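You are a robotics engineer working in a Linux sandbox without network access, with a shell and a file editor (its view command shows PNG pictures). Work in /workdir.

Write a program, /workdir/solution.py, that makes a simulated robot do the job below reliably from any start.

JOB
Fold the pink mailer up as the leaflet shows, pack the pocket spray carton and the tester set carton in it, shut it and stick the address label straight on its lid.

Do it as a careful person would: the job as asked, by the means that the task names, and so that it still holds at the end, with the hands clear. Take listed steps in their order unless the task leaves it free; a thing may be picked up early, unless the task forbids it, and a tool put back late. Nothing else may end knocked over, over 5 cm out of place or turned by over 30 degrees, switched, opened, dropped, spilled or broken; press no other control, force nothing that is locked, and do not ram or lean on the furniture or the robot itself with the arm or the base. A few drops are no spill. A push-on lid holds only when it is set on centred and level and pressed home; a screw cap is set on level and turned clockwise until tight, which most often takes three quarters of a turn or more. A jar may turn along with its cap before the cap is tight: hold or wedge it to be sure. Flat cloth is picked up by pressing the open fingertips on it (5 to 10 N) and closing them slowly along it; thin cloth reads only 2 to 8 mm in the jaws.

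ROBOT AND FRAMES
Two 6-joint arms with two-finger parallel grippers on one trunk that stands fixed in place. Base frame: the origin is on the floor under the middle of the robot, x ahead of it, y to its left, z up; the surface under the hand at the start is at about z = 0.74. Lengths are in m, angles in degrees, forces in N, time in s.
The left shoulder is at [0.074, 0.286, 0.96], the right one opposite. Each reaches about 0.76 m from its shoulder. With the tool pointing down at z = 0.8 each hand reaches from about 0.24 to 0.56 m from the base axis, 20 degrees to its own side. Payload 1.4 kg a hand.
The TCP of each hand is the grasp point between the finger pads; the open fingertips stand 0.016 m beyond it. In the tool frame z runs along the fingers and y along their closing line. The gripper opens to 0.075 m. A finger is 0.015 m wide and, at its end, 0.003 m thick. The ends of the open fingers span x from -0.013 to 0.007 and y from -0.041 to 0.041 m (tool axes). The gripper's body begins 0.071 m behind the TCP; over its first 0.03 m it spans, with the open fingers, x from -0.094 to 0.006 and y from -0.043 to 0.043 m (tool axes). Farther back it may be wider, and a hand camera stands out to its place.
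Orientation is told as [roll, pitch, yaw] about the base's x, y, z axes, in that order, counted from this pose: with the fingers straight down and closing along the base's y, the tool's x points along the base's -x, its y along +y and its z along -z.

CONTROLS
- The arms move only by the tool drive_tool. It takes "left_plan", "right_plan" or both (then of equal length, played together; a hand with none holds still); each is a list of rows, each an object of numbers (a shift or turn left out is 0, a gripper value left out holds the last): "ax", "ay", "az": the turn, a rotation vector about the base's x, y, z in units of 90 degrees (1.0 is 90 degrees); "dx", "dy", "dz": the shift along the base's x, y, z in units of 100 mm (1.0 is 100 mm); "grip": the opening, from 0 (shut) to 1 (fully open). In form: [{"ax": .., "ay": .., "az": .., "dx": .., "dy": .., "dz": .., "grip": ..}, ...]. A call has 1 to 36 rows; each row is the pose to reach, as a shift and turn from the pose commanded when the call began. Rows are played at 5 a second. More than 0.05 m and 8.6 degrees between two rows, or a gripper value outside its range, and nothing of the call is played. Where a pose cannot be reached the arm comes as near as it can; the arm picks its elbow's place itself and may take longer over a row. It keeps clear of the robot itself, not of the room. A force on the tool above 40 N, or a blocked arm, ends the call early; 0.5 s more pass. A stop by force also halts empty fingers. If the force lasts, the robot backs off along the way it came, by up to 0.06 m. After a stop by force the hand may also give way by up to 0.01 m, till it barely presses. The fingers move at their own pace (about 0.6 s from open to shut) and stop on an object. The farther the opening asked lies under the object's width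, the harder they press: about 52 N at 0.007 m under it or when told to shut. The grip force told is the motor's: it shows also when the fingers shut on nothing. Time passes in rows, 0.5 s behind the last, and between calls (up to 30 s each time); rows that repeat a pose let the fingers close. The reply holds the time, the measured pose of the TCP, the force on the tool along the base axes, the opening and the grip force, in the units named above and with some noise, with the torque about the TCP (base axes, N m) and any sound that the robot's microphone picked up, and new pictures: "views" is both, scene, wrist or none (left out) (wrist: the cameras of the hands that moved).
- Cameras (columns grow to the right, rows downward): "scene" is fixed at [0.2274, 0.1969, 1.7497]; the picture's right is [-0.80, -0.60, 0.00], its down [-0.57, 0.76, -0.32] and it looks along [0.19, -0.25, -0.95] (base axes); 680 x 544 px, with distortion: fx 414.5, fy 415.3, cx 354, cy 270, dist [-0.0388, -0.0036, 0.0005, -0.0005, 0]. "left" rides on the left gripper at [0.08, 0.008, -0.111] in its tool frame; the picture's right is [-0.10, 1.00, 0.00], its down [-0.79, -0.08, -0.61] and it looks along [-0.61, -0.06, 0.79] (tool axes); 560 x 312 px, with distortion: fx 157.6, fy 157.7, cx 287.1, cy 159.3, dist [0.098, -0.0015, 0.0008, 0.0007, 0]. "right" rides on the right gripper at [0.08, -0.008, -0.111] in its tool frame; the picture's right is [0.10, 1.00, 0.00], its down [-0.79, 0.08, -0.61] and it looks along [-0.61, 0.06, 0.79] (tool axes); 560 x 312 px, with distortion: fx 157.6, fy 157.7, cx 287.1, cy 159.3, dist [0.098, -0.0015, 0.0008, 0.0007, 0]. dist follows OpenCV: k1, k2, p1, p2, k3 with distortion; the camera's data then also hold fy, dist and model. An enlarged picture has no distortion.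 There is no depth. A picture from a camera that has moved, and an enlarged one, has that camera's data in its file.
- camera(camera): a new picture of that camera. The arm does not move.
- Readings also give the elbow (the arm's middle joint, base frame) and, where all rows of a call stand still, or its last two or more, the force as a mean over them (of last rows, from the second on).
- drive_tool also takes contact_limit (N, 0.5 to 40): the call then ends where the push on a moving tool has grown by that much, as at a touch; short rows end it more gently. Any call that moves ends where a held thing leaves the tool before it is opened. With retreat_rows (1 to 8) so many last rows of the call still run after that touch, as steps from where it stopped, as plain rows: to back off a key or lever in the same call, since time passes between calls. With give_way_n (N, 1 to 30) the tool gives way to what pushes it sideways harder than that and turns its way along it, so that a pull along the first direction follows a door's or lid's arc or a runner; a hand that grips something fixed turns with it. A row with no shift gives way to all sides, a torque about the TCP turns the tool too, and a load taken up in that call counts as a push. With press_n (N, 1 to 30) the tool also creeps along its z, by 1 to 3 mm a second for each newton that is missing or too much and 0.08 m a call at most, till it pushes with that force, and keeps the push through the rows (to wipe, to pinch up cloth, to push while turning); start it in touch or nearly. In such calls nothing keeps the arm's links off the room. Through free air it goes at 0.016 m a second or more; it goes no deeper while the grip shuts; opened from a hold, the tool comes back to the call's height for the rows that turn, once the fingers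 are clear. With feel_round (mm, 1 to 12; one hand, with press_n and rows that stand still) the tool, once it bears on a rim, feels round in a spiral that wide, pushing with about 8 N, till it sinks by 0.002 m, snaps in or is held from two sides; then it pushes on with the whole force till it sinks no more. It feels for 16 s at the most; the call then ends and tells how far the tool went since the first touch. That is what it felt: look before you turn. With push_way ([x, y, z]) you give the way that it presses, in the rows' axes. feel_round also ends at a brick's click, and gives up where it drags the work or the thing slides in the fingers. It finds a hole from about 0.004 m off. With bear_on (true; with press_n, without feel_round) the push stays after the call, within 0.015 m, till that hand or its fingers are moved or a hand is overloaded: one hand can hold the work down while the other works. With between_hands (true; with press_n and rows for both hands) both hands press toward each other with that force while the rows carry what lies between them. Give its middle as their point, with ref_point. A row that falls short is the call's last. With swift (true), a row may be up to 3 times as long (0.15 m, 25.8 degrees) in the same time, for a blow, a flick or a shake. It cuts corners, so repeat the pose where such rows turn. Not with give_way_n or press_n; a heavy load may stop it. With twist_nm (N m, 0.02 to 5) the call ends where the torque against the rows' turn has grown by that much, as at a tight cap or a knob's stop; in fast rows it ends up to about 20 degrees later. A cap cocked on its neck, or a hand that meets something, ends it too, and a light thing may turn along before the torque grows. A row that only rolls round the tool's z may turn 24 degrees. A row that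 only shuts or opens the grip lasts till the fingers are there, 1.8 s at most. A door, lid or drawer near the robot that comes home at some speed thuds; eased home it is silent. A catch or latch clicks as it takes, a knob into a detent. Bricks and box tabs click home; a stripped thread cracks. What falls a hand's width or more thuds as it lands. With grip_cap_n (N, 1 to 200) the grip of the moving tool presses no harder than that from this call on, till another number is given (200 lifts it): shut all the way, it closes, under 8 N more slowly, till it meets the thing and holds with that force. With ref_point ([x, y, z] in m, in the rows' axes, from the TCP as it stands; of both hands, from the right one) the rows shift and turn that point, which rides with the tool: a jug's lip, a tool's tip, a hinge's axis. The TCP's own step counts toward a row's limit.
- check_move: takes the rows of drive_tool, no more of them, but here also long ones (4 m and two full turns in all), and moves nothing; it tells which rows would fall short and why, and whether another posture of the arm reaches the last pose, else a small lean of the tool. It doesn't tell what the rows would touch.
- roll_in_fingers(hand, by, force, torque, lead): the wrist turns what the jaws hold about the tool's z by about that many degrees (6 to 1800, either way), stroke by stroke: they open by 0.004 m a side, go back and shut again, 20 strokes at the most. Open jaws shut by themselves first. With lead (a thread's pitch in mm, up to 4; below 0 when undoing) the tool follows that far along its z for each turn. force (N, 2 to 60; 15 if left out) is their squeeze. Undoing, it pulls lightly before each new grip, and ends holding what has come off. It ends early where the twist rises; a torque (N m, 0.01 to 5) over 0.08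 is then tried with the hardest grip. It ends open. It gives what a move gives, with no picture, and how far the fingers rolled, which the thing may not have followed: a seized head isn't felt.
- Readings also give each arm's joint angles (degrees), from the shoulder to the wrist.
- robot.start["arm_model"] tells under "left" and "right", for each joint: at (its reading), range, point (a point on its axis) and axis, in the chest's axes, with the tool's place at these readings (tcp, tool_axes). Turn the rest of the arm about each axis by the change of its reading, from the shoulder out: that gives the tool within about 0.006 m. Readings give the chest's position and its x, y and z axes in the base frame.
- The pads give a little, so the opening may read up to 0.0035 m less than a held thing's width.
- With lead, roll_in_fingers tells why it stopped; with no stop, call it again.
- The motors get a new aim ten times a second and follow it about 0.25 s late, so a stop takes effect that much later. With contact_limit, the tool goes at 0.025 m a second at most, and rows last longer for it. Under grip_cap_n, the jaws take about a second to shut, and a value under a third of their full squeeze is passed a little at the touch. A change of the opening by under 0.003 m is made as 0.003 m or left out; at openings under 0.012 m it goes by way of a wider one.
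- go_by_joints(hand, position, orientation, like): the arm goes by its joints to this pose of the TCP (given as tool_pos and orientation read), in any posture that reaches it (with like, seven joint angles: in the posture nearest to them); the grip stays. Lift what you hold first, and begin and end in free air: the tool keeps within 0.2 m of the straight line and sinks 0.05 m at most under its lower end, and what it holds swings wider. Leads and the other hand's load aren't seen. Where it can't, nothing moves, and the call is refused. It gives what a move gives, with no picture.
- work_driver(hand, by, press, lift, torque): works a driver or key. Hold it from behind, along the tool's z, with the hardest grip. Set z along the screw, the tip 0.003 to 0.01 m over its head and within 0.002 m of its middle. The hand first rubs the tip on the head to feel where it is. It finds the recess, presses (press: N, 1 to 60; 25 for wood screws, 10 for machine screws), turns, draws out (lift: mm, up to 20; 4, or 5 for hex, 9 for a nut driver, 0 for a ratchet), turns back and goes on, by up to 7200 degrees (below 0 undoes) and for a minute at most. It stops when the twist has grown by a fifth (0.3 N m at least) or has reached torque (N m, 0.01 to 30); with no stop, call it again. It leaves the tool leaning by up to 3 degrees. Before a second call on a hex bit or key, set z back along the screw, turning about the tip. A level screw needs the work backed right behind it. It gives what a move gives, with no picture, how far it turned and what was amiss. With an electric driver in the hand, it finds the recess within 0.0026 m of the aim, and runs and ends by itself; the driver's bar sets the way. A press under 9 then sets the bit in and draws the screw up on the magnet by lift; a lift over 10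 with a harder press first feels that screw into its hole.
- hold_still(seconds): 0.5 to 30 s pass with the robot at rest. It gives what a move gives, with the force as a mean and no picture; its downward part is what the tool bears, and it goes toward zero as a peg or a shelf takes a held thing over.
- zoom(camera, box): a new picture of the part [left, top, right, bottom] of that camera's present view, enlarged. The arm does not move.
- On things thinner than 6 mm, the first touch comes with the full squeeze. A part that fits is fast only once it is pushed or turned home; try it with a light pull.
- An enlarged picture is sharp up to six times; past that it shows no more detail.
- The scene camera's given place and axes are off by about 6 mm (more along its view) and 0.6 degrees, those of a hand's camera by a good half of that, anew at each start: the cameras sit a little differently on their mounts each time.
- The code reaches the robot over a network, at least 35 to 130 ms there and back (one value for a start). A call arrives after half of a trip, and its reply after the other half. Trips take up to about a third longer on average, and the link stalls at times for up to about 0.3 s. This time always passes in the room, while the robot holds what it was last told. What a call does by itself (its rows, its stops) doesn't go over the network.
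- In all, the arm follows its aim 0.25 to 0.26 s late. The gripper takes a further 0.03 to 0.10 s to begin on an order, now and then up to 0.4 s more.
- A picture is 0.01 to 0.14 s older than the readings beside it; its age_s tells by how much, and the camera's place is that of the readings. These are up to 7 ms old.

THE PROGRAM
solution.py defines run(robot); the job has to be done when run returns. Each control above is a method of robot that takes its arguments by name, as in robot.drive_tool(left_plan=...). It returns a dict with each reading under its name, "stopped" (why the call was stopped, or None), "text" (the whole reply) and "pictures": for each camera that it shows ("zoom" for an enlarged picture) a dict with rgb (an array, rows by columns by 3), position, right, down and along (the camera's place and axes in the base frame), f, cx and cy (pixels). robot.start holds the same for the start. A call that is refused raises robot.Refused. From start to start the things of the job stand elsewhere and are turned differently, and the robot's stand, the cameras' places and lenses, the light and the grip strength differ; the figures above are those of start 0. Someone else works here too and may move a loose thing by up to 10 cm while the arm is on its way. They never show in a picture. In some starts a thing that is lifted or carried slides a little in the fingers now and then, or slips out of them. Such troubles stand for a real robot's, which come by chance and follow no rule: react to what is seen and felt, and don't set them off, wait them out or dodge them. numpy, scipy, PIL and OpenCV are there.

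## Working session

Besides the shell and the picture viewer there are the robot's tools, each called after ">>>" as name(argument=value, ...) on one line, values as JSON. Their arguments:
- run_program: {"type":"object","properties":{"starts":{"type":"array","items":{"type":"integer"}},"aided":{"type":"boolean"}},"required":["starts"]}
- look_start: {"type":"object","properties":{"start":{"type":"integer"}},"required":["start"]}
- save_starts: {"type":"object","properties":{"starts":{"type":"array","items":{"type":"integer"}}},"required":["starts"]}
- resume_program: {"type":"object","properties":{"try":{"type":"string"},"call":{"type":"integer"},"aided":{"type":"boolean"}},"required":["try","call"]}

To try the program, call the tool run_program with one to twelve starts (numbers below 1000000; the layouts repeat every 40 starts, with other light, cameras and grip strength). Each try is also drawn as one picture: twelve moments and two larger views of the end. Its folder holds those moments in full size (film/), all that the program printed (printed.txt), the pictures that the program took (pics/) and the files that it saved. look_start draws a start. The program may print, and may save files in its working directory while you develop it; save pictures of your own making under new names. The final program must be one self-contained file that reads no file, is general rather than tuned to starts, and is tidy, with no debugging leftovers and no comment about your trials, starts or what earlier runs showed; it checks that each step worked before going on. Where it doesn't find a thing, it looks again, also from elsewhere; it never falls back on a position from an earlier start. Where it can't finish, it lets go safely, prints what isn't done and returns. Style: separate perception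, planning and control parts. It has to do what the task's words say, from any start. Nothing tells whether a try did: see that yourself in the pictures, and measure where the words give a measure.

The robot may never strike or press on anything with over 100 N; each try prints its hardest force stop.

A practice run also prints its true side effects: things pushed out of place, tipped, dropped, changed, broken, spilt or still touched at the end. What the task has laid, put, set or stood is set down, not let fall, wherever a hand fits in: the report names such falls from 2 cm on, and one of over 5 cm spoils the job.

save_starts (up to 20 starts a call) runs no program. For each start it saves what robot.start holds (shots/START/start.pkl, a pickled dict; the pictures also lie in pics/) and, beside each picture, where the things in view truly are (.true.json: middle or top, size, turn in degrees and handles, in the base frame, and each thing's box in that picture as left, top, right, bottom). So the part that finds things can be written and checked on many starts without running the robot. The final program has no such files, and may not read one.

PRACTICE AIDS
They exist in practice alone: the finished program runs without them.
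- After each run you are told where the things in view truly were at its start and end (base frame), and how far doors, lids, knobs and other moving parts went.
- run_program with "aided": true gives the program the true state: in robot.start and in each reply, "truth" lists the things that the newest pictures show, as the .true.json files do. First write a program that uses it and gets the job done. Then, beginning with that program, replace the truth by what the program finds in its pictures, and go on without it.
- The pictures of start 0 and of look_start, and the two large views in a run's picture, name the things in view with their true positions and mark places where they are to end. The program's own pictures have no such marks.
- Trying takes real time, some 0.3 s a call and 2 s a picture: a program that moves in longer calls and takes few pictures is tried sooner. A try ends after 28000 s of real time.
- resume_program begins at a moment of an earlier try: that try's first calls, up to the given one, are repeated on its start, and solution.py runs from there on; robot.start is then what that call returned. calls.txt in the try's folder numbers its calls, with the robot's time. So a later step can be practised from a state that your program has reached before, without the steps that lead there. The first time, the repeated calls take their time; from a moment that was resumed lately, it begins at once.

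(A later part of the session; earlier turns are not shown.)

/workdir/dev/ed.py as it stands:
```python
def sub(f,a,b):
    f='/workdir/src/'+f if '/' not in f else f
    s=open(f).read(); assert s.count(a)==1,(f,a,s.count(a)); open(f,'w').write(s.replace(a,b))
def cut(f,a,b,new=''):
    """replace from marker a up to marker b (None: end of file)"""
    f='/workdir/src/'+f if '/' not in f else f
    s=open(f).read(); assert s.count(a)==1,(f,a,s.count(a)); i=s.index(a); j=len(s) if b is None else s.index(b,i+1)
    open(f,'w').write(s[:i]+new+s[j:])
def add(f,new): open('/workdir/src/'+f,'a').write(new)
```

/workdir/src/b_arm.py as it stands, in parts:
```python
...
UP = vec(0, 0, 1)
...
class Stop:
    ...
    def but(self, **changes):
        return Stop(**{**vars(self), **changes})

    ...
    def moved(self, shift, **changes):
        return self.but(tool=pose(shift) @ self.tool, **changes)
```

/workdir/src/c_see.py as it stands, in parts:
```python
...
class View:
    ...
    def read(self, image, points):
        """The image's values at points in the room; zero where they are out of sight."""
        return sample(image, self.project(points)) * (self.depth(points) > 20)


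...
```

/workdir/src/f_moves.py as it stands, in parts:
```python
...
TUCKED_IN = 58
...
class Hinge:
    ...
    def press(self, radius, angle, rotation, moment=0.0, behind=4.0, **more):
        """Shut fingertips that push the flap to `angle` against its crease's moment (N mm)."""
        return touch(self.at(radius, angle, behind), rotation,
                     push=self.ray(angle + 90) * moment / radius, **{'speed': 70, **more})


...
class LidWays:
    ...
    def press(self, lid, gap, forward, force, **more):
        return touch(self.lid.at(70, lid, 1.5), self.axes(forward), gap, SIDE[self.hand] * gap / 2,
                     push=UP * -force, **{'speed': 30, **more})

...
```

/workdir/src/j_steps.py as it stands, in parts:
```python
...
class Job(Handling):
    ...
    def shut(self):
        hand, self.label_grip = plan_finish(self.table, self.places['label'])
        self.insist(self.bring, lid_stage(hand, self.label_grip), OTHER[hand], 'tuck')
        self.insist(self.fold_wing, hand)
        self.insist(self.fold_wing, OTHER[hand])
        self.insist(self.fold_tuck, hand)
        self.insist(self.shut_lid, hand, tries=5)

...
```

```bash
cd /workdir && wc -l src/*.py && cat dev/x2.py && grep -n "class LidWays" -A110 src/f_moves.py
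```

```text
   193 src/a_base.py
   154 src/b_arm.py
   523 src/c_see.py
   124 src/e_plan.py
   429 src/f_moves.py
   254 src/f_places.py
   250 src/g_ctrl.py
   107 src/h_job.py
   201 src/i_eyes.py
   432 src/j_steps.py
    14 src/k_run.py
  2681 total
def run(robot):
    job = begin(robot); watch(job); OPT['stop'] = True
    for h in HANDS: job.rig[h].relax()
    job.folds.update({'lid': 55, 'tuck': 55, 'wing+': 100, 'wing-': 100}); hand, other = 'left', 'right'
    way = job.approach_mailer(hand, lambda: LidWays(hand, job.folds).reopen())
    job.work(other, side_anchor_way(other)); st(job, 'anchor', other); snap(job)
    job.holds[other] = 'rim', vec(SIDE[hand] * 20, 0, 25)
    for i, j in ((0, 2), (2, 5), (5, 10), (10, 15)):
        job.go(hand, *way[i:j]); st(job, f'{j - 1}', hand); snap(job, hand, box=(150, 40, 430, 230))
    job.park(other); job.folds['lid'] = 5
    job.measure([hand], ['lid'], range(-30, 61, 5), 130); job.measure([hand], ['tuck'], range(0, 95, 5), 170); print(OUT); OUT.clear()
    job.insist(job.shut_lid, hand); print(open('log.txt').read())
256:class LidWays:
257-    """The ways of a hand whose fingers stand astride the crease between the lid and its tuck flap."""
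258-
259-    def __init__(self, hand, folds):
260-        self.hand, self.ajar, self.slack = hand, folds.get('lid', 0), folds['tuck']
261-        self.station = -SIDE[hand] * 3
262-        self.lid = Hinge('lid', self.station)
263-
264-    def axes(self, forward):
265-        return turn((forward, 0, 0)) @ stance(self.hand, 26, 0, -90)
266-
267-    def straddle(self, lid, tuck, radius, lead, force=0.0, spare=0.0, behind=2.5, **more):
268-        """One finger on the tuck flap, pushing it towards the lid's crease, and the other over the lid."""
269-        lid = max(lid, self.ajar + lid * 0.7)
270-        point = Hinge('tuck', self.station, {**UPRIGHT, 'lid': lid}).at(radius, tuck, behind)
271-        forward, inwards = min(lid - lead, 36), unit(self.lid.origin - point)
272-        gap = min(((point - self.lid.origin) @ self.lid.ray(lid + 90) - 1) / cosd(lid - forward) + spare, 68)
273-        push = inwards * force + np.cross(inwards, (1, 0, 0)) * np.clip((lid - self.ajar) / 11, -1.2, 2.4)
274-        return touch(point, self.axes(forward), gap, -SIDE[self.hand] * gap / 2, push=push, **{'speed': 20, **more})
275-
276-    def press(self, lid, gap, forward, force, **more):
277-        return touch(self.lid.at(70, lid, 1.5), self.axes(forward), gap, SIDE[self.hand] * gap / 2,
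278-                     push=UP * -force, **{'speed': 30, **more})
279-
280-    def begin(self):
281-        """Bend the tuck flap as far as the wings let it, or come down on the lid if the flap is in already."""
282-        if self.ajar > TUCKED_IN:
283-            return [self.press(self.ajar, 52, 0, 0).moved(UP * 40), self.press(self.ajar, 52, 0, 1)]
284-        at, slack = self.straddle, self.slack
285-        start = at(0, slack, 44, -6, spare=60, behind=22)
286-        return [start.moved(UP * 15), start, at(0, slack, 44, -6, spare=60, behind=5, speed=40),
287-                at(10, slack + 6, 44, 6, 0.3, 30), at(14, slack + 18, 44, 14, 1.5, 24),
288-                at(15, max(78, slack + 24), 44, 18, 3.1, 16), at(16, 95, 44, 22, 3.7, 10),
289-                at(18, 108, 43, 26, 3.8, 5, rest=0.4)]
290-
291-    def finish(self):
292-        """Turn flap and lid until the flap is behind the front wall, and press the lid shut.
293-
294-        The two form a wedge that creeps out of the jaws, so these keep closing while they turn."""
295-        swing = [self.straddle(20, 116, 41, 26, 2.8, speed=12),
296-                 *(self.straddle(lid, 116, radius, 24, 2.2 - lid / 40, speed=18)
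297-                   for lid, radius in ((29, 39), (38, 36), (46, 32), (54, 28), (62, 25))),
298-                 self.press(71, 30, 20, 3), self.press(76, 38, 5, 4)]
299-        shut = self.press(90, 56, 0, 0)
300-        return swing * (self.ajar <= TUCKED_IN) + [self.press(84, 52, 0, 5), shut.but(push=UP * -10, rest=8), shut,
301-                                                   shut.moved(UP * 70, speed=100)]
302-
303-    def reopen(self):
304-        """Get under the tuck flap and bend the lid back so far that it springs upright."""
305-        def tip(angle, radius=122, moment=0, **more):
306-            return touch(self.lid.at(radius, angle), self.axes(50),
307-                         push=self.lid.ray(angle - 90) * moment / radius, **{'speed': 70, **more})
308-
309-        under = min(self.ajar + 27, 82)
310-        return [tip(under, 165).moved(UP * 50), tip(under, 165), tip(under),
311-                *(tip(angle, moment=120) for angle in np.linspace(under - 12, -20, 7)), tip(-28, moment=120, rest=4),
312-                *map(tip, (-10, 10, 30, 50)), tip(55, 170)]
313-
314-
315-# ============================================================== planning: the cartons
316-
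317-GRIP_DEPTH = 10.0
318-RESTING_HEIGHT = {'spray': CARD, 'tester': CARD + CARTONS['spray'][2]}
319-
320-
321-def carton_balls(name, held):
322-    """Balls in tool axes that fill a carton in the hand."""
323-    spots = [CARTONS[name] * (a, b, 1) / 2 - vec(a, b, 0) * 12 for a in (-1, 0, 1) for b in (-1, 1)]
324-    return np.c_[apply(inverse(held), spots), [14] * len(spots)]
325-
326-
327-def packed_place(name, base):
328-    """Where a carton is let go: on the floor or on the first one, tilted so that the wrist clears the lid."""
329-    return base @ pose((0, 12, RESTING_HEIGHT[name] + 8), turn((17, 0, 0)))
330-
331-
332-def setting_way(goal, held, height):
333-    low = Stop(goal @ held, 0, speed=40)
334-    return [low.moved(goal[:3, 2] * height), low]
335-
336-
337-def in_tray(name, place, base):
338-    corners = apply(inverse(base) @ place, SHAPES[name].faces['top'].outline)
339-    return (abs(corners[:, :2]) < (HALF_U, HALF_V + 4)).all()
340-
341-
342-def plan_carry(room, name, start, goal):
343-    """How much room the best grip leaves, the tool in the carton's axes, and the goal either way round."""
344-    options = []
345-    for spin in (0, 180):
346-        for tilt in (0, 12, 24, 36):
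347-            held = tip_at(UP * (CARTONS[name][2] - GRIP_DEPTH), turn((0, 0, spin)) @ lean('left', 0, tilt))
348-            for end in (goal, goal @ flat_shift((0, 0, 180))):
349-                tools = np.array([start @ held, end @ held])
350-                clearances = room.clearances(tools)
351-                ease = min(joint_room(room.hand, np.vstack([tools, pose(UP * 50) @ tools])).min() - 4,
352-                           clearances[0].min(), clearances[:, -1].min() - 15)
353-                options.append((min(ease, 12) - abs(tilt - 12) / 12, held, end))
354-    return max(options, key=lambda option: option[0])
355-
356-
357-# ============================================================== planning: the label
358-
359-BITE = 16.0
360-HOVER = 16.0
361-LABEL_SPOT = pose((20, 2, WALL + CARD))
362-FAR_EDGE = vec(0, LABEL[1] / 2, 0)
363-LABEL_HOVERING = pose(UP * HOVER) @ LABEL_SPOT @ about(FAR_EDGE, (-52, 0, 0))
364-
365-
366-class LabelGrip:
```

```bash
cd /workdir && grep -n "def shut_lid" -B60 -A60 src/j_steps.py
```

```text
304-            self.play(hand, [squeeze])
305-            if self.rig[hand].gap > DOUBLE_WALL:
306-                self.play(hand, [*roll[-2:], squeeze])
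307-            require(self.rig[hand].gap > CARD * 2, 'the fingers missed the side wall')
308-            self.seat_tab(hand)
309-        require(self.folds[flap[0]] > 80, 'a side wall does not stay up')
310-        self.folds.update(side_folded(hand))
311-
312-    def lock_side_wall(self, hand):
313-        if 'click' not in self.rig.heard:
314-            self.hold(OTHER[hand], 'lid' if hand == 'right' else 'front')
315-            self.look(hand)
316-            self.work(hand, click_way(hand))
317-        require('click' in self.rig.heard, 'a side wall does not lock')
318-        self.park(hand)
319-
320-    def pack(self, name):
321-        self.park('right')
322-        self.look('left')
323-        self.look_at(name)
324-        if not in_tray(name, self.places[name], self.base):
325-            held, goal = self.pick_up(name, lambda: packed_place(name, self.base))
326-            goal = inverse(self.base) @ goal
327-            with self.carrying(name, held):
328-                self.set_down(name, *self.approach_mailer('left', lambda: setting_way(goal, held, 70), True))
329-                self.places[name] = self.base @ pose(goal[:3, 3] * (1, 1, 0) + UP * RESTING_HEIGHT[name])
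330-            self.look_at(name)
331-        require(in_tray(name, self.places[name], self.base), f'the {name} carton is not in the mailer')
332-        del self.places[name]
333-
334-    def fold_wing(self, hand):
335-        wing = 'wing' + MARK[hand]
336-        self.hold(OTHER[hand], 'tuck')
337-        self.look(hand)
338-        with self.folding([hand], [wing], 100, range(0, 135, 5), 130):
339-            self.work(hand, wing_way(hand))
340-        require(self.folds[wing] > 85, 'a wing does not stay in')
341-        self.park(hand)
342-
343-    def fold_tuck(self, hand):
344-        self.hold(hand, 'tuck')
345-        with self.folding([hand], ['tuck'], 48, range(0, 95, 5), 170):
346-            self.work(OTHER[hand], anchor_way(OTHER[hand]))
347-            self.holds[OTHER[hand]] = 'rim', UP * 30
348-            self.play(hand, tuck_way(hand))
349-            del self.holds[hand]
350-            self.park(OTHER[hand])
351-        require(self.folds['tuck'] > 25, 'the tuck flap does not stay bent')
352-
353-    def reopen_lid(self, hand):
354-        other = OTHER[hand]
355-        way = self.approach_mailer(hand, lambda: LidWays(hand, self.folds).reopen())
356-        with self.folding([hand], ['lid'], 5, range(-30, 61, 5), 130):
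357-            self.work(other, side_anchor_way(other))
358-            self.holds[other] = 'rim', vec(SIDE[hand] * 20, 0, 25)
359-            self.go(hand, *way)
360-            self.park(other)
361-        self.measure([hand], ['tuck'], range(0, 95, 5), 170)
362-        require(self.folds['lid'] < AJAR, 'the lid does not open again')
363-
364:    def shut_lid(self, hand):
365-        if AJAR < self.folds.get('lid', 0) < TUCKED_IN:
366-            self.reopen_lid(hand)
367-        way = self.approach_mailer(hand, lambda: LidWays(hand, self.folds).begin())
368-        with self.folding([hand], ['lid'], 90, range(0, 95, 5), 50):
369-            self.go(hand, *way, grip_cap_n=10)
370-            self.play(hand, LidWays(hand, self.folds).finish())
371-            self.folds.update(SHUT)
372-        if self.folds['lid'] < TUCKED_IN:
373-            self.folds.update({'tuck': 55, 'wing+': 100, 'wing-': 100})
374-        require(self.folds['lid'] > 84, 'the lid does not stay shut')
375-        self.park(hand)
376-
377-    def take_label(self):
378-        self.look('right')
379-        self.go('right', *self.approach('right', lambda: self.look_at('label'), self.label_grip.take_way))
380-        require(agreement([self.rig.view('right')], SHAPES['label'], self.places['label']) < 0.15,
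381-                'the label is still on the feeder')
382-
383-    def lay_label(self):
384-        arm, way = self.rig['right'], [stop.placed(LABEL_SPOT) for stop in self.label_grip.lay_way()]
385-        arm.cargo = self.label_grip.label_balls()
386-        hover, *rest = self.approach_mailer('right', lambda: way, True)
387-        arm.cargo = NO_BALLS
388-        self.go('right', hover)
389-        shift = self.look_at_hovering_label()
390-        self.go('right', *(stop.moved(shift) for stop in [hover, *rest]))
391-
392-    def press_label(self):
393-        self.go('right', *self.approach('right', self.look_at_lid, smooth_way))
394-        label = self.look_at_lid()[1]
395-        require(on_lid(inverse(self.base) @ label), 'the label does not lie straight on the lid')
396-
397-    def get_ready(self):
398-        self.insist(self.calibrate, HIGH_LOOKS)
399-        self.find_things()
400-        self.insist(self.lay_out_blank)
401-        self.insist(self.calibrate, CLOSE_LOOKS)
402-
403-    def fold_walls(self):
404-        self.insist(self.raise_back_wall, tries=5)
405-        self.insist(self.raise_front_wall)
406-
407-    def fold_sides(self):
408-        for hand in ('right', 'left'):
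409-            self.insist(self.bring, side_stage(hand), OTHER[hand], 'front')
410-            with suppress(Failure):
411-                self.insist(self.fold_ears, hand, EAR_WELL_IN)
412-            self.insist(self.fold_ears, hand, EAR_IN)
413-            self.insist(self.roll_side_wall, hand)
414-            self.insist(self.lock_side_wall, hand)
415-        self.folds.update(TRAY)
416-
417-    def pack_cartons(self):
418-        for name in CARTONS:
419-            self.insist(self.pack, name, tries=4)
420-
421-    def shut(self):
422-        hand, self.label_grip = plan_finish(self.table, self.places['label'])
423-        self.insist(self.bring, lid_stage(hand, self.label_grip), OTHER[hand], 'tuck')
424-        self.insist(self.fold_wing, hand)
```

```bash
cd /workdir && cat > /tmp/e.py <<'EOF'
exec(open('/workdir/dev/ed.py').read())
sub('f_moves.py', """        return swing * (self.ajar <= TUCKED_IN) + [self.press(84, 52, 0, 5), shut.but(push=UP * -10, rest=8), shut,
                                                   shut.moved(UP * 70, speed=100)]
""", """        home = [self.press(84, 52, 0, 5), shut.but(push=UP * -10, rest=8), shut, shut.moved(UP * 70, speed=100)]
        return home if self.ajar > TUCKED_IN else swing + home
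""")
EOF
python /tmp/e.py; grep -nE "\] \* \(|\* \([a-z_.\[\]']+ (<|>|==|<=|>=|in) " src/*.py; ls runs/167*; cat runs/167*/printed.txt | cut -c1-260; tail -30 runs/167*/calls.txt | cut -c1-200
```

```text
src/c_see.py:188:            outlines[k] = [top[k - 1], top[k], top[k] * (1, 1, 0), top[k - 1] * (1, 1, 0)]
src/c_see.py:251:    normals = (view.project(points + ways) - pixels)[:, ::-1] * (1, -1)
src/c_see.py:447:        beyond = end + np.array(arc((0, 0), 14, -70, 70, 7)) @ [way, way[::-1] * (1, -1)]
src/f_moves.py:208:    return press_on(vec(-SIDE[hand] * (HALF_U - 5), v, WALL + CARD), stance(hand, 12, 22, 50), force)
src/f_moves.py:236:    above, *down = press_on(vec(-SIDE[hand] * (HALF_U - 7), -20, WALL + CARD), stance(hand, 45, 10), 9)
src/f_moves.py:323:    spots = [CARTONS[name] * (a, b, 1) / 2 - vec(a, b, 0) * 12 for a in (-1, 0, 1) for b in (-1, 1)]
src/f_places.py:153:    line = start[:2, 3] + parts[:, None] * (goal - start)[:2, 3]
src/g_ctrl.py:178:        rows = {hand: way + way[-1:] * (count - len(way)) for hand, way in rows.items()}
src/h_job.py:27:        return blocks + [self.table] * (self.table is not None)
src/h_job.py:80:            self.go(hand, here, *[here.but(gap=44, rest=0.4)] * (place in GRIPS),
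src/i_eyes.py:21:        tool = tip_at(spot + UP * height - rotation[:, 2] * (1, 1, 0) * 40, rotation)
src/i_eyes.py:148:                self.find_thing(name, [self.overview()] * (attempt % 2 == 0))
src/j_steps.py:329:                self.places[name] = self.base @ pose(goal[:3, 3] * (1, 1, 0) + UP * RESTING_HEIGHT[name])
calls.txt
checks.txt
film
film.png
pics
printed.txt
snaps.png
solution.py
view0550.pkl
view0583.pkl
view0587.pkl
view0591.pkl
view0600.pkl
view0605.pkl
anchor: r[80 -17 61] lag[0 -3 -1] F[0 0 -9] g0 box[2 0 0]y-1 B=91 L=54 t+=95
1: l[-2 -69 79] lag[-1 1 -1] F[0 1 -1] g0 box[2 0 0]y-1 i+=84
4: l[-3 -23 155] lag[0 -1 -1] F[0 1 1] g0 box[2 0 0]y-1 B=89 L=23 T=46
9: l[-4 109 164] lag[1 3 2] F[1 3 -1] g0 box[2 0 0]y-1 L=-34 T=42
14: l[-2 -85 157] lag[-1 0 2] F[-1 -1 1] g0 box[2 0 0]y-1 L=-5 T=50
['l<-2,-0,1>', 'm<-3,2,0 L-5/-5>', 'm<-3,2,0 T55/50>']
Traceback (most recent call last):
  File "solution.py", line 2895, in run
    job.insist(job.shut_lid, hand); print(open('log.txt').read())
    ~~~~~~~~~~^^^^^^^^^^^^^^^^^^^^
  File "solution.py", line 2804, in <lambda>
    def wrap_method(name, f): g = getattr(job, name); setattr(job, name, lambda *a, **k: f(g, *a, **k))
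                                                                                         ~^^^^^^^^^^^^
  File "solution.py", line 2845, in insist
    return g(logged, *a, **k)
  File "solution.py", line 2030, in insist
    return step(*details)
  File "solution.py", line 2838, in logged
    try: r = step(*a)
             ~~~~^^^^
  File "solution.py", line 2605, in shut_lid
    self.play(hand, LidWays(hand, self.folds).finish())
                    ~~~~~~~~~~~~~~~~~~~~~~~~~~~~~~~~^^
  File "solution.py", line 1294, in finish
    return swing * (self.ajar <= TUCKED_IN) + [self.press(84, 52, 0, 5), shut.but(push=UP * -10, rest=8), shut,
           ~~~~~~^~~~~~~~~~~~~~~~~~~~~~~~~~
TypeError: can't multiply sequence by non-int of type 'numpy.bool'
649 1404.1 s check_move
650 1406.0 s drive_tool
651 1406.1 s camera
652 1406.7 s camera
653 1407.8 s check_move
654 1408.0 s check_move
655 1408.2 s check_move
656 1408.4 s check_move
657 1408.7 s check_move
658 1409.0 s check_move
659 1414.8 s drive_tool
660 1414.9 s camera
661 1415.4 s camera
662 1415.9 s check_move
663 1421.1 s drive_tool
664 1421.9 s go_by_joints
665 1422.1 s camera
666 1423.0 s camera
667 1423.4 s check_move
668 1423.6 s check_move
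669 1423.9 s check_move
670 1424.1 s check_move
671 1424.3 s check_move
672 1424.4 s check_move
673 1429.7 s drive_tool
674 1429.9 s camera
675 1432.0 s drive_tool
676 1433.8 s drive_tool
677 1436.3 s drive_tool
678 1443.5 s drive_tool
```

```bash
cd /workdir && cat src/g_ctrl.py src/h_job.py
```

```text
# ============================================================== control

ROWS_PER_SECOND = 5
ROWS_PER_CALL = 36
JOINT_STIFFNESS = vec(80, 80, 80, 10, 10, 10)
JOINT_FRICTION = vec(0.3, 0.5, 0.35, 0.25, 0.15, 0.08)
UNSEEN_GIVE = 0.1
MOST_GIVE = 15
MOST_LAG = 102
TURN_SPEED = 36
SHORTFALL = 0.035
NO_BALLS = np.zeros((0, 4))


def missed_by(text):
    return max(map(float, re.findall(r'short by ([\d.]+) m', text)), default=0)


class Arm:
    """One arm: what its motors read, what it was told, and how far both are from the truth."""

    def __init__(self, hand):
        self.hand = hand
        self.offsets = np.zeros(6)
        self.mount = np.zeros(6)
        self.sag = np.zeros(6)
        self.cargo = NO_BALLS
        self.reading = self.joints = self.gap = self.command = self.aim = None
        self.command_guessed = False

    def balls(self, gap):
        """The balls in tool axes that fill the hand and what it carries."""
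        return np.vstack([hand_balls(gap), self.cargo])

    def update(self, reply):
        hand = self.hand
        angles = Rotation.from_euler('xyz', reply[hand + '_orientation'], degrees=True)
        self.reading = pose(vec(*reply[hand + '_tool_pos']) * 1000, angles.as_matrix() @ DOWN)
        self.gap, self.joints = reply[hand + '_finger_gap'] * 1000, reply[hand + '_joint angles']

    def relax(self):
        """Take the measured pose as the commanded one, as the robot roughly does after a stop."""
        self.command, self.command_guessed = self.reading, self.aim is not None
        self.aim = Stop(self.tool, self.aim.gap if self.aim else min(self.gap, FULL_GAP))

    def fall_short(self, by):
        """The robot has held its command back by so many millimetres, but does not tell which way."""
        shift, swing = (self.command - self.reading)[:3, 3], turn_of((self.command @ inverse(self.reading))[:3, :3])
        part = max(0, 1 - by / max(np.linalg.norm(shift), 1))
        self.command = pose(self.reading[:3, 3] + shift * part, turn(swing * part) @ self.reading[:3, :3])
        self.aim, self.command_guessed = Stop(self.tool, self.aim.gap), True

    def recalibrate(self, offsets, mount):
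        self.offsets, self.mount = offsets, mount
        self.aim = Stop(self.shifted(self.command, offsets - self.sag), self.aim.gap)

    def learn_sag(self, rate=0.6):
        """In free air, what the joints lag behind their aim is made up for from now on."""
        if joint_room(self.hand, self.reading) > 2:
            self.sag = np.clip(self.sag + rate * self.give, -2, 2)

    def shifted(self, tool, offsets):
        joints = joints_for(self.hand, tool)
        return tool_pose(self.hand, joints + offsets) @ inverse(tool_pose(self.hand, joints)) @ tool

    @property
    def give(self):
        """How far the joints lie behind their command because of a load."""
        return joints_for(self.hand, self.command) - joints_for(self.hand, self.reading) - self.sag

    @property
    def tool(self):
        return self.shifted(self.reading, self.offsets - UNSEEN_GIVE * self.give)

    @property
    def tip(self):
        return apply(self.tool, TIP)

    @property
    def lag(self):
        """How far the fingertips are from where they were sent."""
        return apply(self.aim.tool, TIP) - self.tip

    @property
    def load(self):
        """The force that the fingertips exert, from how far the soft joints give way."""
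        torques = JOINT_STIFFNESS * np.radians(self.give)
        slopes = tip_slopes(self.hand, joints_for(self.hand, self.reading)) / JOINT_FRICTION
        return np.linalg.lstsq(slopes.T, torques / JOINT_FRICTION, rcond=None)[0]

    def push_for(self, shift):
        """The added force that moves the fingertips by `shift` under an unchanged load."""
        slopes = tip_slopes(self.hand, joints_for(self.hand, self.reading))
        return np.linalg.solve(slopes / JOINT_STIFFNESS @ slopes.T, shift / 1000)

    def command_for(self, stop):
        joints, give = joints_for(self.hand, stop.tool), 0
        if stop.push.any():
            slopes = tip_slopes(self.hand, joints)
            give = np.degrees(stop.push @ slopes / JOINT_STIFFNESS) * (1 + UNSEEN_GIVE)
            lag = 1000 * np.linalg.norm(slopes @ np.radians(give))
            give /= max(1, np.linalg.norm(give) / MOST_GIVE, lag / MOST_LAG)
        return self.shifted(stop.tool, nearest_in_range(self.hand, joints + give + self.sag - self.offsets) - joints)

    def legs(self, stops, least=None):
        """For each stop, the stops that lead there, one for each row and no fewer than `least` says."""
        here, legs = self.aim, []
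        for stop, fewest in zip(stops, least or [1] * len(stops)):
            rows = []
            there = stop.but(tool=here.tool if stop.tool is None else stop.tool,
                             gap=here.gap if stop.gap is None else stop.gap)
            start, end = apply(here.tool, TIP), apply(there.tool, TIP)
            swing = turn_of(there.tool[:3, :3] @ here.tool[:3, :3].T)
            first, last = self.command_for(here), self.command_for(there)
            count = int(np.ceil(max(
                ROWS_PER_SECOND * np.linalg.norm(end - start) / there.speed,
                ROWS_PER_SECOND * np.linalg.norm(swing) / TURN_SPEED,
                np.linalg.norm(there.push - here.push) / 3,
                np.linalg.norm((last - first)[:3, 3]) / 42,
                np.linalg.norm(turn_of(last[:3, :3] @ first[:3, :3].T)) / 7.8, fewest) - 0.01))
            for part in np.arange(1, count + 1) / count:
                rows.append(Stop(
                    tip_at(start + (end - start) * part, turn(swing * part) @ here.tool[:3, :3]),
                    here.gap + (there.gap - here.gap) * part,
                    here.push + (there.push - here.push) * part))
            legs.append(rows + rows[-1:] * round(there.rest * ROWS_PER_SECOND))
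            here = there
        return legs

    def plan(self, rows):
        """The rows as drive_tool takes them."""
        keys = ('dx', 'dy', 'dz', 'ax', 'ay', 'az', 'grip')
        plan, swing = [], vec(0, 0, 0)
        for row in rows:
            command = self.command_for(row)
            before, swing = swing, turn_of(command[:3, :3] @ self.command[:3, :3].T)
            if np.linalg.norm(swing - before) > 180:
                swing = swing - 360 * unit(swing)
            values = *(command - self.command)[:3, 3] / 100, *swing / 90, np.clip(row.gap / FULL_GAP, 0, 1)
            plan.append(dict(zip(keys, map(float, values))))
        return plan


class Rig:
    """Both arms and the cameras, in true millimetres."""

    def __init__(self, robot):
        self.robot = robot
        self.arms = {hand: Arm(hand) for hand in HANDS}
        self.scene_place = vec(*robot.start['pictures']['scene']['position']) * 1000
        self.scene_error = np.eye(4)
        self.gains = {camera: white_balance(picture['rgb'])
                      for camera, picture in robot.start['pictures'].items()}
        self.heard = ''
        self.take(robot.start)
        for arm in self.arms.values():
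            arm.relax()

    def __getitem__(self, hand):
        return self.arms[hand]

    def take(self, reply):
        for hand, arm in self.arms.items():
            if hand + '_tool_pos' in reply:
                arm.update(reply)
        self.heard += reply['text']
        return reply

    def move(self, ways, in_step=False, resumes=6, **options):
        """Play each hand's stops, `in_step` stop by stop; False if that was cut short."""
        least = None
        if in_step:
            least = [max(map(len, pair)) for pair in zip(*(self[hand].legs(ways[hand]) for hand in HANDS))]
        rows = {hand: sum(self[hand].legs(stops, least), []) for hand, stops in ways.items()}
        count = max(map(len, rows.values()))
        rows = {hand: way + way[-1:] * (count - len(way)) for hand, way in rows.items()}
        for first in range(0, count, ROWS_PER_CALL):
            plans = {hand + '_plan': self[hand].plan(way[first:first + ROWS_PER_CALL])
                     for hand, way in rows.items()}
            try:
                reply = self.take(self.robot.drive_tool(**plans, **options))
            except self.robot.Refused:
                return False
            text, stopped = reply['text'], reply['stopped']
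            cut = re.search(r'(?:stopped in|the arm can:) row (\d+)', stopped or text)
            played = min(count, first + (int(cut[1]) if cut else ROWS_PER_CALL))
            for hand, way in rows.items():
                self[hand].aim, self[hand].command = way[played - 1], self[hand].command_for(way[played - 1])
            if cut or stopped:
                rest = {hand: rows.get(hand, [])[played:] or [arm.aim] for hand, arm in self.arms.items()}
                short = missed_by(text)
                for hand, arm in self.arms.items():
                    if stopped:
                        arm.relax()
                    elif hand + ' hand out of reach' in text:
                        arm.fall_short(short * 1000)
                if not stopped and played == count:
                    return short < SHORTFALL
                harmless = 'held thing left' in stopped if stopped else short < SHORTFALL
                return harmless and resumes > 0 and self.move(rest, resumes=resumes - 1, **options)
        return True

    def confirm_command(self, hand):
        """In free air, give the command outright if it is only guessed at or the joints belie it."""
        arm = self[hand]
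        if (arm.command_guessed or abs(arm.give + arm.sag).max() > 1.5) and joint_room(hand, arm.command) > 5:
            angles = Rotation.from_matrix(arm.command[:3, :3] @ DOWN.T).as_euler('xyz', degrees=True)
            with suppress(self.robot.Refused):
                self.take(self.robot.go_by_joints(hand=hand, position=(arm.command[:3, 3] / 1000).tolist(),
                                                  orientation=angles.tolist(), like=list(arm.joints)))
                arm.command_guessed = False

    def would_miss(self, hand, stops):
        """By how many metres the robot would keep the hand from these stops."""
        picked = stops[::-(len(stops) // ROWS_PER_CALL + 1)][::-1]
        try:
            text = self.robot.check_move(**{hand + '_plan': self[hand].plan(picked)})['text']
        except self.robot.Refused:
            return 0.001
        return max(0.001, missed_by(text)) if 'fall short' in text else 0

    def view(self, camera, box=None):
        """A new picture, placed where its camera truly is as far as that is known."""
        if box is None:
            picture = self.robot.camera(camera=camera)['pictures'][camera]
        else:
            picture = self.robot.zoom(camera=camera, box=[int(b) for b in box])['pictures']['zoom']
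        return self.placed(camera, picture)

    def placed(self, camera, picture):
        view = View(picture, self.gains[camera])
        if camera == 'scene':
            view.frame = self.scene_error @ view.told
        else:
            arm = self[camera]
            view.hand, view.reading, view.gap = camera, arm.reading, arm.gap
            view.frame = camera_place(view, arm.tool, arm.mount)
        for hand, arm in self.arms.items():
            view.hide_behind(*whole_arm_balls(hand, arm.tool, arm.balls(arm.gap)))
        return view

    def place_again(self, view):
        """Put an earlier picture where the newest calibration says that it was taken."""
        if view.hand:
            arm = self[view.hand]
            view.frame = camera_place(view, arm.shifted(view.reading, arm.offsets), arm.mount)
        else:
            view.frame = self.scene_error @ view.told


# ============================================================== control: the job

FULL_GRIP = 200


class Hands:
    """Moves of the two hands about the mailer and the other things."""

    def __init__(self, robot):
        self.rig = Rig(robot)
        self.base = None
        self.folds = {}
        self.table = None
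        self.places = {}
        self.holds = {}

    def move(self, ways, **options):
        require(self.rig.move(ways, **options), 'a hand was stopped on its way')

    def go(self, hand, *stops, **options):
        self.move({hand: list(stops)}, **options)

    def obstacles(self, *left_out):
        blocks = [thing_block(name, place) for name, place in self.places.items() if name not in left_out]
        return blocks + [self.table] * (self.table is not None)

    def room(self, hand, gap=FULL_GAP):
        other = self.rig[OTHER[hand]]
        blocks = [TABLE_TOP, *self.obstacles()]
        if self.base is not None:
            blocks += mailer_blocks(self.base, self.folds)
        return Room(hand, self.rig[hand].balls(gap), blocks, arm_balls(
            other.hand, other.aim.tool[None], np.vstack([GUARD_BALL, hand_balls(other.gap)])),
            self.table if len(self.rig[hand].cargo) else None)

    def travel(self, hand, goal):
        """Through free air to a stop."""
        arm = self.rig[hand]
        gap = arm.aim.gap if goal.gap is None or len(arm.cargo) else goal.gap
        room = self.room(hand, max(gap, arm.gap))
        best = np.inf, None
        for path in plan_travel(room, arm.aim.tool, goal.tool)[:6]:
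            gaps = np.interp(range(len(path)), (len(path) * 0.3, len(path) * 0.7), (arm.aim.gap, gap))
            way = [Stop(tool, opening, speed=190) for tool, opening in zip(path, gaps)] + [Stop(goal.tool, gap)]
            best = min(best, (self.rig.would_miss(hand, way), way), key=lambda option: option[0])
            if best[0] == 0:
                break
        require(best[0] < SHORTFALL, f'the {hand} hand cannot get where it is needed')
        self.go(hand, *best[1], **({} if len(arm.cargo) else {'grip_cap_n': FULL_GRIP}))
        self.rig.confirm_command(hand)
        arm.learn_sag()

    def park(self, *hands):
        for hand in hands:
            self.let_go(hand)
            goal = plan_rest(hand, self.rig.scene_place)
            if np.linalg.norm((self.rig[hand].aim.tool - goal)[:3, 3]) > 5:
                self.travel(hand, Stop(goal))

    def play(self, hand, way, **options):
        self.go(hand, *(stop.placed(self.base) for stop in way), **options)

    def work(self, hand, way, **options):
        """Go to the start of a way that is given in the mailer's axes and follow it."""
        self.travel(hand, way[0].placed(self.base))
        self.play(hand, way[1:], **options)

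    def back_off(self, hand, shift):
        """Ease the push, then draw back."""
        here = Stop(self.rig[hand].tool)
        self.go(hand, here, here.moved(shift))

    def let_go(self, hand):
        """Free the mailer from a hand that pinches it or presses on it."""
        if hand in self.holds:
            place, way_back = self.holds.pop(hand)
            here = Stop(self.rig[hand].tool)
            self.go(hand, here, *[here.but(gap=44, rest=0.4)] * (place in GRIPS),
                    here.moved(self.base[:3, :3] @ way_back, speed=100))

    def stand_clear(self):
        """Take the load off both hands, free them and park them."""
        for hand in HANDS:
            arm = self.rig[hand]
            arm.cargo = NO_BALLS
            with suppress(Failure):
                cramped = Room(hand, hand_balls(arm.gap), []).clearances(arm.tool[None]).min() < 30
                self.go(hand, Stop(about(arm.tip, (0, 15 * cramped, 0)) @ arm.tool))
                pinches = arm.aim.gap < arm.gap - 0.5
                if hand not in self.holds and (pinches or self.room(hand).clearances(arm.tool[None]).min() < 5):
                    self.go(hand, Stop(gap=min(arm.gap + 14, FULL_GAP), rest=0.4))
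                    self.back_off(hand, UP * 15 - arm.tool[:3, 2] * 50)
        for hand in HANDS * 2:
            with suppress(Failure):
                self.park(hand)

    def insist(self, step, *details, tries=3):
        """Do a step, which checks its own result, until it has worked."""
        for attempt in range(1, tries + 1):
            try:
                return step(*details)
            except Failure:
                if attempt == tries:
                    raise
                self.stand_clear()
```

```bash
cd /workdir && cat dev/mk.py; cat dev/harness.py 2>/dev/null | head -150; ls dev; ls runs/160_start25 | head -50 | tr '\n' ' '
```

```text
"""mk.py experiment.py [run/state]: build a practice solution.py"""
import sys, glob, pickle, base64
src = ''.join(open(f).read() for f in sorted(glob.glob('/workdir/src/*.py')))
src += open('/workdir/dev/harness.py').read()
if len(sys.argv) > 2:
    raw = open(f'/workdir/runs/{sys.argv[2]}.pkl', 'rb').read(); print('resume at call', pickle.loads(raw)['call'])
    src += f'import base64\nSTATE = pickle.loads(base64.b64decode({base64.b64encode(raw)!r}))\n'
else: src += 'STATE = None\n'
src += open(sys.argv[1]).read()
compile(src, 'solution.py', 'exec'); open('/workdir/solution.py', 'w').write(src)


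import pickle, time, sys
np.set_printoptions(precision=1, suppress=True, linewidth=220)
OUT = []; LAST = {}; KNOWN = {}; SEEN = {}; OPT = dict(split=(), quiet=False)
NAMES = {'pink mailer ' + k: v for k, v in {'front wall': 'front', 'back wall': 'back', 'lid': 'lid', 'tuck flap': 'tuck', **{f'{s} {a}': b + m for s, m in (('left', '-'), ('right', '+')) for a, b in (('front ear', 'front ear'), ('back ear', 'back ear'), ('outer wall', 'outer'), ('wall top', 'top'), ('inner wall', 'inner'), ('lid wing', 'wing'))}}.items()}
SHORT = {'front': 'F', 'back': 'B', 'lid': 'L', 'tuck': 'T', **{a + m: b + m for m in '+-' for a, b in (('front ear', 'fe'), ('back ear', 'be'), ('outer', 'o'), ('top', 't'), ('inner', 'i'), ('wing', 'w'))}}
def log(line, show=False):
    open('log.txt', 'a').write(line + '\n')
    if show or OPT.get('verbose'): print(line)
def note(*a):
    print(*[round(float(x), 2) if isinstance(x, (float, np.floating)) else x for x in a])
def absorb(t):
    if t is None: return
    LAST['truth'] = t = t['things'] if isinstance(t, dict) else t
    SEEN.update({x['name']: x for x in t}); KNOWN.update({NAMES[x['name']]: x['now'] for x in t if x['name'] in NAMES})
def angles(every=False):
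    was = LAST.setdefault('shown', {}); o = []
    for k, v in sorted(KNOWN.items()):
        if abs(v - was.get(k, 0)) >= 1.5 or (every and abs(v) > 1.5): o.append(f'{SHORT[k]}={v:.0f}'); was[k] = v
    return ' '.join(o)
def true_place(name):
    t = SEEN[name]; return LAST.get('gauge', np.eye(4)) @ flat_pose(t['centre'][0] * 1000, t['centre'][1] * 1000, t['yaw'])
def true_base(): return true_place('pink mailer')
class Spy:
    def __init__(s, robot): s.robot = robot; s.start = robot.start; s.Refused = robot.Refused; s.n = 0; absorb(robot.start.get('truth'))
    def __getattr__(s, name):
        def call(**kw):
            r = getattr(s.robot, name)(**kw); s.n += 1
            absorb(r.get('truth') or None)
            if 'time_s' in r: LAST['t'] = r['time_s']
            ex = [l for l in r['text'].split('\n') if l and not l.startswith(('left_', 'right_', 'chest', 'time_s', 'left joints', 'right joints', 'truth', 'stops so far'))]
            if r.get('stopped'): OUT.append(f'!!STOP@{s.n + (STATE["call"] if STATE else 0)}(' + r['stopped'][:70] + ')')
            elif name == 'check_move':
                if 'short' in r['text']: OUT.append('check(' + r['text'][r['text'].find('(') + 1:][:40] + f' {missed_by(r["text"])})'); open('checks.txt', 'a').write(r['text'] + '\n')
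            elif ex and name not in ('camera', 'zoom'): OUT.append('!(' + ';'.join(e.replace('out of reach, approached as far as the arm can', 'short')[:70] for e in ex) + ')')
            return r
        return call
def st(job, tag, *hands):
    aided = LAST.get('truth') is not None
    if aided: [job.rig.robot.camera(camera=c) for c in (*hands[:1], 'scene')]
    base = np.eye(4) if job.base is None else job.base; inv = inverse(base); out = ''
    def I(v): return '[' + ' '.join(str(int(round(x))) for x in v) + ']'
    for h in hands:
        a = job.rig[h]; out += f' {h[0]}{I(apply(inv, a.tip))} lag{I(inv[:3,:3] @ a.lag)} F{I(inv[:3,:3] @ a.load)} g{a.gap:.0f}'
    if aided and 'pink mailer' in SEEN and job.base is not None:
        m = SEEN['pink mailer']; out += f' box{I(apply(inv, true_base()[:3, 3] + UP * (m["centre"][2] * 1000 - 741)))}y{wrap(yaw_of(true_base()) - yaw_of(base)):.0f}' + (f't{m["tilt"]}' if m['tilt'] else '')
    print(f'{tag}:{out} {angles()}')
def save(job, name):
    r = job.rig
    d = dict(arms={h: dict(sag=r[h].sag, offsets=r[h].offsets, mount=r[h].mount, command=r[h].command, aim=(r[h].aim.tool, r[h].aim.gap, r[h].aim.push)) for h in HANDS},
             known=KNOWN, seen=SEEN, scene_error=r.scene_error, scene_place=r.scene_place, call=r.robot.n + (STATE['call'] if STATE else 0),
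             heard='click' * ('click' in r.heard), gains=r.gains, table=job.table and vars(job.table),
             job={k: v for k, v in job.__dict__.items() if k not in ('rig', 'survey', 'scene', 'table', 'overviews', 'label_grip', 'dbg') and not callable(v)})
    if job.label_grip: g = job.label_grip; d['grip'] = (g.slope, g.askew, g.flip)
    pickle.dump(d, open(name + '.pkl', 'wb')); log(f"[{name} {d['call']}]")
def trace(job, *names):
    """print the state after these methods; ways of steps named in OPT['split'] stop by stop"""
    for name in names:
        def wrapped(*a, _f=getattr(job, name), _n=name, **k):
            hands = [h for h in a[:1] if isinstance(h, str) and h in HANDS]
            if _n == 'let_go' and a[0] not in job.holds: return
            try: return _f(*a, **k)
            finally: st(job, ' '.join([_n] + [x for x in a[1:] if isinstance(x, str)]), *hands)
        setattr(job, name, wrapped)
def slowly(job, hand, way, marks=None, tag=''):
    job.travel(hand, way[0].placed(job.base))
    for k, s in enumerate(way[1:], 1):
        job.play(hand, [s])
        if (marks is None and s.rest) or (marks and k in marks) or k == len(way) - 1: st(job, f'{tag}{k}', hand)
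def begin(robot, kind=None):
    spy = Spy(robot)
    if STATE:
        spy.start = dict(spy.hold_still(seconds=0.5)); spy.start['pictures'] = {'scene': spy.camera(camera='scene')['pictures']['scene']}
    job = (kind or globals().get('Job', Eyes))(spy)
    if STATE:
        for h in HANDS: job.rig[h].__dict__.update(STATE['arms'][h]); job.rig[h].aim = Stop(*job.rig[h].aim)
        job.rig.scene_error = STATE['scene_error']; job.rig.gains = STATE['gains']; job.rig.heard = STATE.get('heard', ''); job.__dict__.update(STATE['job']); job.overviews = []
        if 'grip' in STATE: job.label_grip = LabelGrip(*STATE['grip'])
        if STATE['table']: job.table = Table.__new__(Table); job.table.__dict__.update(STATE['table'])
        KNOWN.update(STATE.get('known', {})); SEEN.update(STATE.get('seen', {}))
        LAST['gauge'] = getattr(job, 'gauge', np.eye(4)); angles()
    job.scene = job.rig.placed('scene', spy.start['pictures']['scene']); job.overviews = job.overviews or [job.scene]
    return job
SNAPS = []
def snap(job, cam='scene', size=150, box=None):
    if cam == 'scene': v = job.rig.view('scene', job.scene.box_round(apply(job.base, [(a * size, b * size, c) for a in (-1, 1) for b in (-1, 1) for c in (0, 100)])))
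    else: v = job.rig.view(cam, box)
    h = 270; SNAPS.append(cv2.resize(v.rgb, (v.rgb.shape[1] * h // v.rgb.shape[0], h), interpolation=cv2.INTER_AREA))
    rows, row = [], []
    for im in SNAPS:
        if sum(i.shape[1] for i in row) + im.shape[1] > 1100: rows.append(row); row = []
        row.append(im)
    rows = [np.hstack(r) for r in rows + [row]]; w = max(r.shape[1] for r in rows)
    cv2.imwrite('snaps.png', np.vstack([np.pad(r, ((0, 0), (0, w - r.shape[1]), (0, 0))) for r in rows])[..., ::-1])
    return v
def set_gauge(job):
    job.rig.view('scene'); LAST['gauge'] = np.eye(4); job.gauge = LAST['gauge'] = job.base @ inverse(true_base())
TRUE_NAMES = dict(spray='pocket spray carton', tester='tester set carton', label='address label')
def cheat(job):
    job.rig.view('scene'); job.base = true_base(); job.folds.update(KNOWN)
def errors(job):
    for k, n in TRUE_NAMES.items():
        if k in job.places and n in SEEN: t = true_place(n); print(k, job.places[k][:2, 3], 'err', (job.places[k] - t)[:2, 3], round(wrap(yaw_of(job.places[k]) - yaw_of(t), 180 + 180 * (k == 'label'))), end='; ')
    print()

def P(b): return f'({b[0,3]:.0f},{b[1,3]:.0f},{yaw_of(b):.0f})'
def verr(job, names=()):
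    if LAST.get('truth') is None or 'pink mailer' not in SEEN: return ''
    e = inverse(true_base()) @ job.base
    return f'<{e[0,3]:.0f},{e[1,3]:.0f},{yaw_of(e):.0f}' + ''.join(f' {SHORT[k]}{v:.0f}/{KNOWN[k]:.0f}' for k, v in job.folds.items() if k in KNOWN and (k in names or abs(v - KNOWN[k]) > (14 if k[:3] in ('top', 'inn') else 8))) + '>'
def watch(job, override=False, keep=True):
    """log vision errors and step results; optionally put the truth in its place"""
    aided = LAST.get('truth') is not None; last = []; out = OUT; G = globals()
    def calls(): return job.rig.robot.n + (STATE['call'] if STATE else 0)
    def flush(show=False):
        o = []
        for x in out:
            x = x.replace("the arm would meet the robot's bo", 'BO').replace('the arm would meet the other arm', 'OTHER')
            key = re.sub(r'row \d+', '', x)[:22]
            if not (o and x[:1] in 'c!' and key == o[-1][0]): o.append((key, x))
        log(' '.join(x for _, x in o), show); out.clear()
    def wrap_method(name, f): g = getattr(job, name); setattr(job, name, lambda *a, **k: f(g, *a, **k))
    def mview(g, *a, **k):
        v = g(*a, **k); last[:] = [v]; LAST['before'] = (job.base, dict(job.folds)); return v
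    def dump(tag, v=None, **more):
        v = v or (last and last[0])
        if aided: job.rig.robot.camera(camera='scene')
        if not (keep and v): return
        pickle.dump(dict(tag=tag, rgb=v.rgb, frame=v.frame, focal=v.focal, centre=v.centre, dist=v.distortion, clear=v.clear, hand=v.hand, gains=job.rig.gains[v.hand or 'scene'], before=LAST.get('before'),
                         got=(job.base, dict(job.folds)), base=true_base() if aided else job.base, folds=dict(KNOWN), **more), open(f'view{calls():04d}.pkl', 'wb'))
    def look(g, hand):
        try: r = g(hand)
        except Failure as e: out.append('LOST'); dump(('look',)); raise
        dump(('look',)); out.append(hand[0] + verr(job))
        if override: job.base = true_base(); job.folds.update(KNOWN)
        return MAILER, job.base, job.folds
    def measure(g, hand, creases, angles, *a):
        g(hand, creases, angles, *a); dump(('measure', creases, angles)); out.append('m' + (verr(job, creases[:1]) or f'{job.folds[creases[0]]:.0f}'))
        if override: job.base = true_base(); job.folds.update(KNOWN)
    def thing_error(name, place):
        if aided and TRUE_NAMES[name] in SEEN:
            e = inverse(true_place(TRUE_NAMES[name])) @ place; out.append(f'{name[:2]}<{e[0,3]:.0f},{e[1,3]:.0f},{wrap(yaw_of(e), 180):.0f}>')
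    def look_at(g, name): r = g(name); thing_error(name, r[1]); return r
    def look_at_lid(g): r = g(); thing_error('label', r[1]); out.append('on' + P(inverse(job.base) @ r[1])); return r
    def find_things(g):
        g()
        for n in SHAPES: thing_error(n, job.places[n])
    def stand_clear(g):
        if sys.exc_info()[0] is Failure:
dry.py
e1.py
e2.py
ed.py
env.py
harness.py
lay.py
lg.py
lib0.py
mk.py
mont.py
off.py
rect.py
state.py
vb.py
vb2.py
vb3.py
x1.py
x2.py
x3.py
x4.py
x5.py
x6.py
x7.py
calls.txt film film.png log.txt pics printed.txt s10.pkl s11.pkl s12.pkl s13.pkl s14.pkl s15.pkl s16.pkl s17.pkl s18.pkl s19.pkl s20.pkl s21.pkl s3.pkl s4.pkl s5.pkl s6.pkl s7.pkl s8.pkl s9.pkl snaps.png solution.py view0097.pkl view0105.pkl view0125.pkl view0132.pkl view0141.pkl view0167.pkl view0194.pkl view0205.pkl view0213.pkl view0220.pkl view0229.pkl view0237.pkl view0241.pkl view0246.pkl view0264.pkl view0269.pkl view0283.pkl view0294.pkl view0302.pkl view0307.pkl view0315.pkl view0319.pkl view0324.pkl 
```

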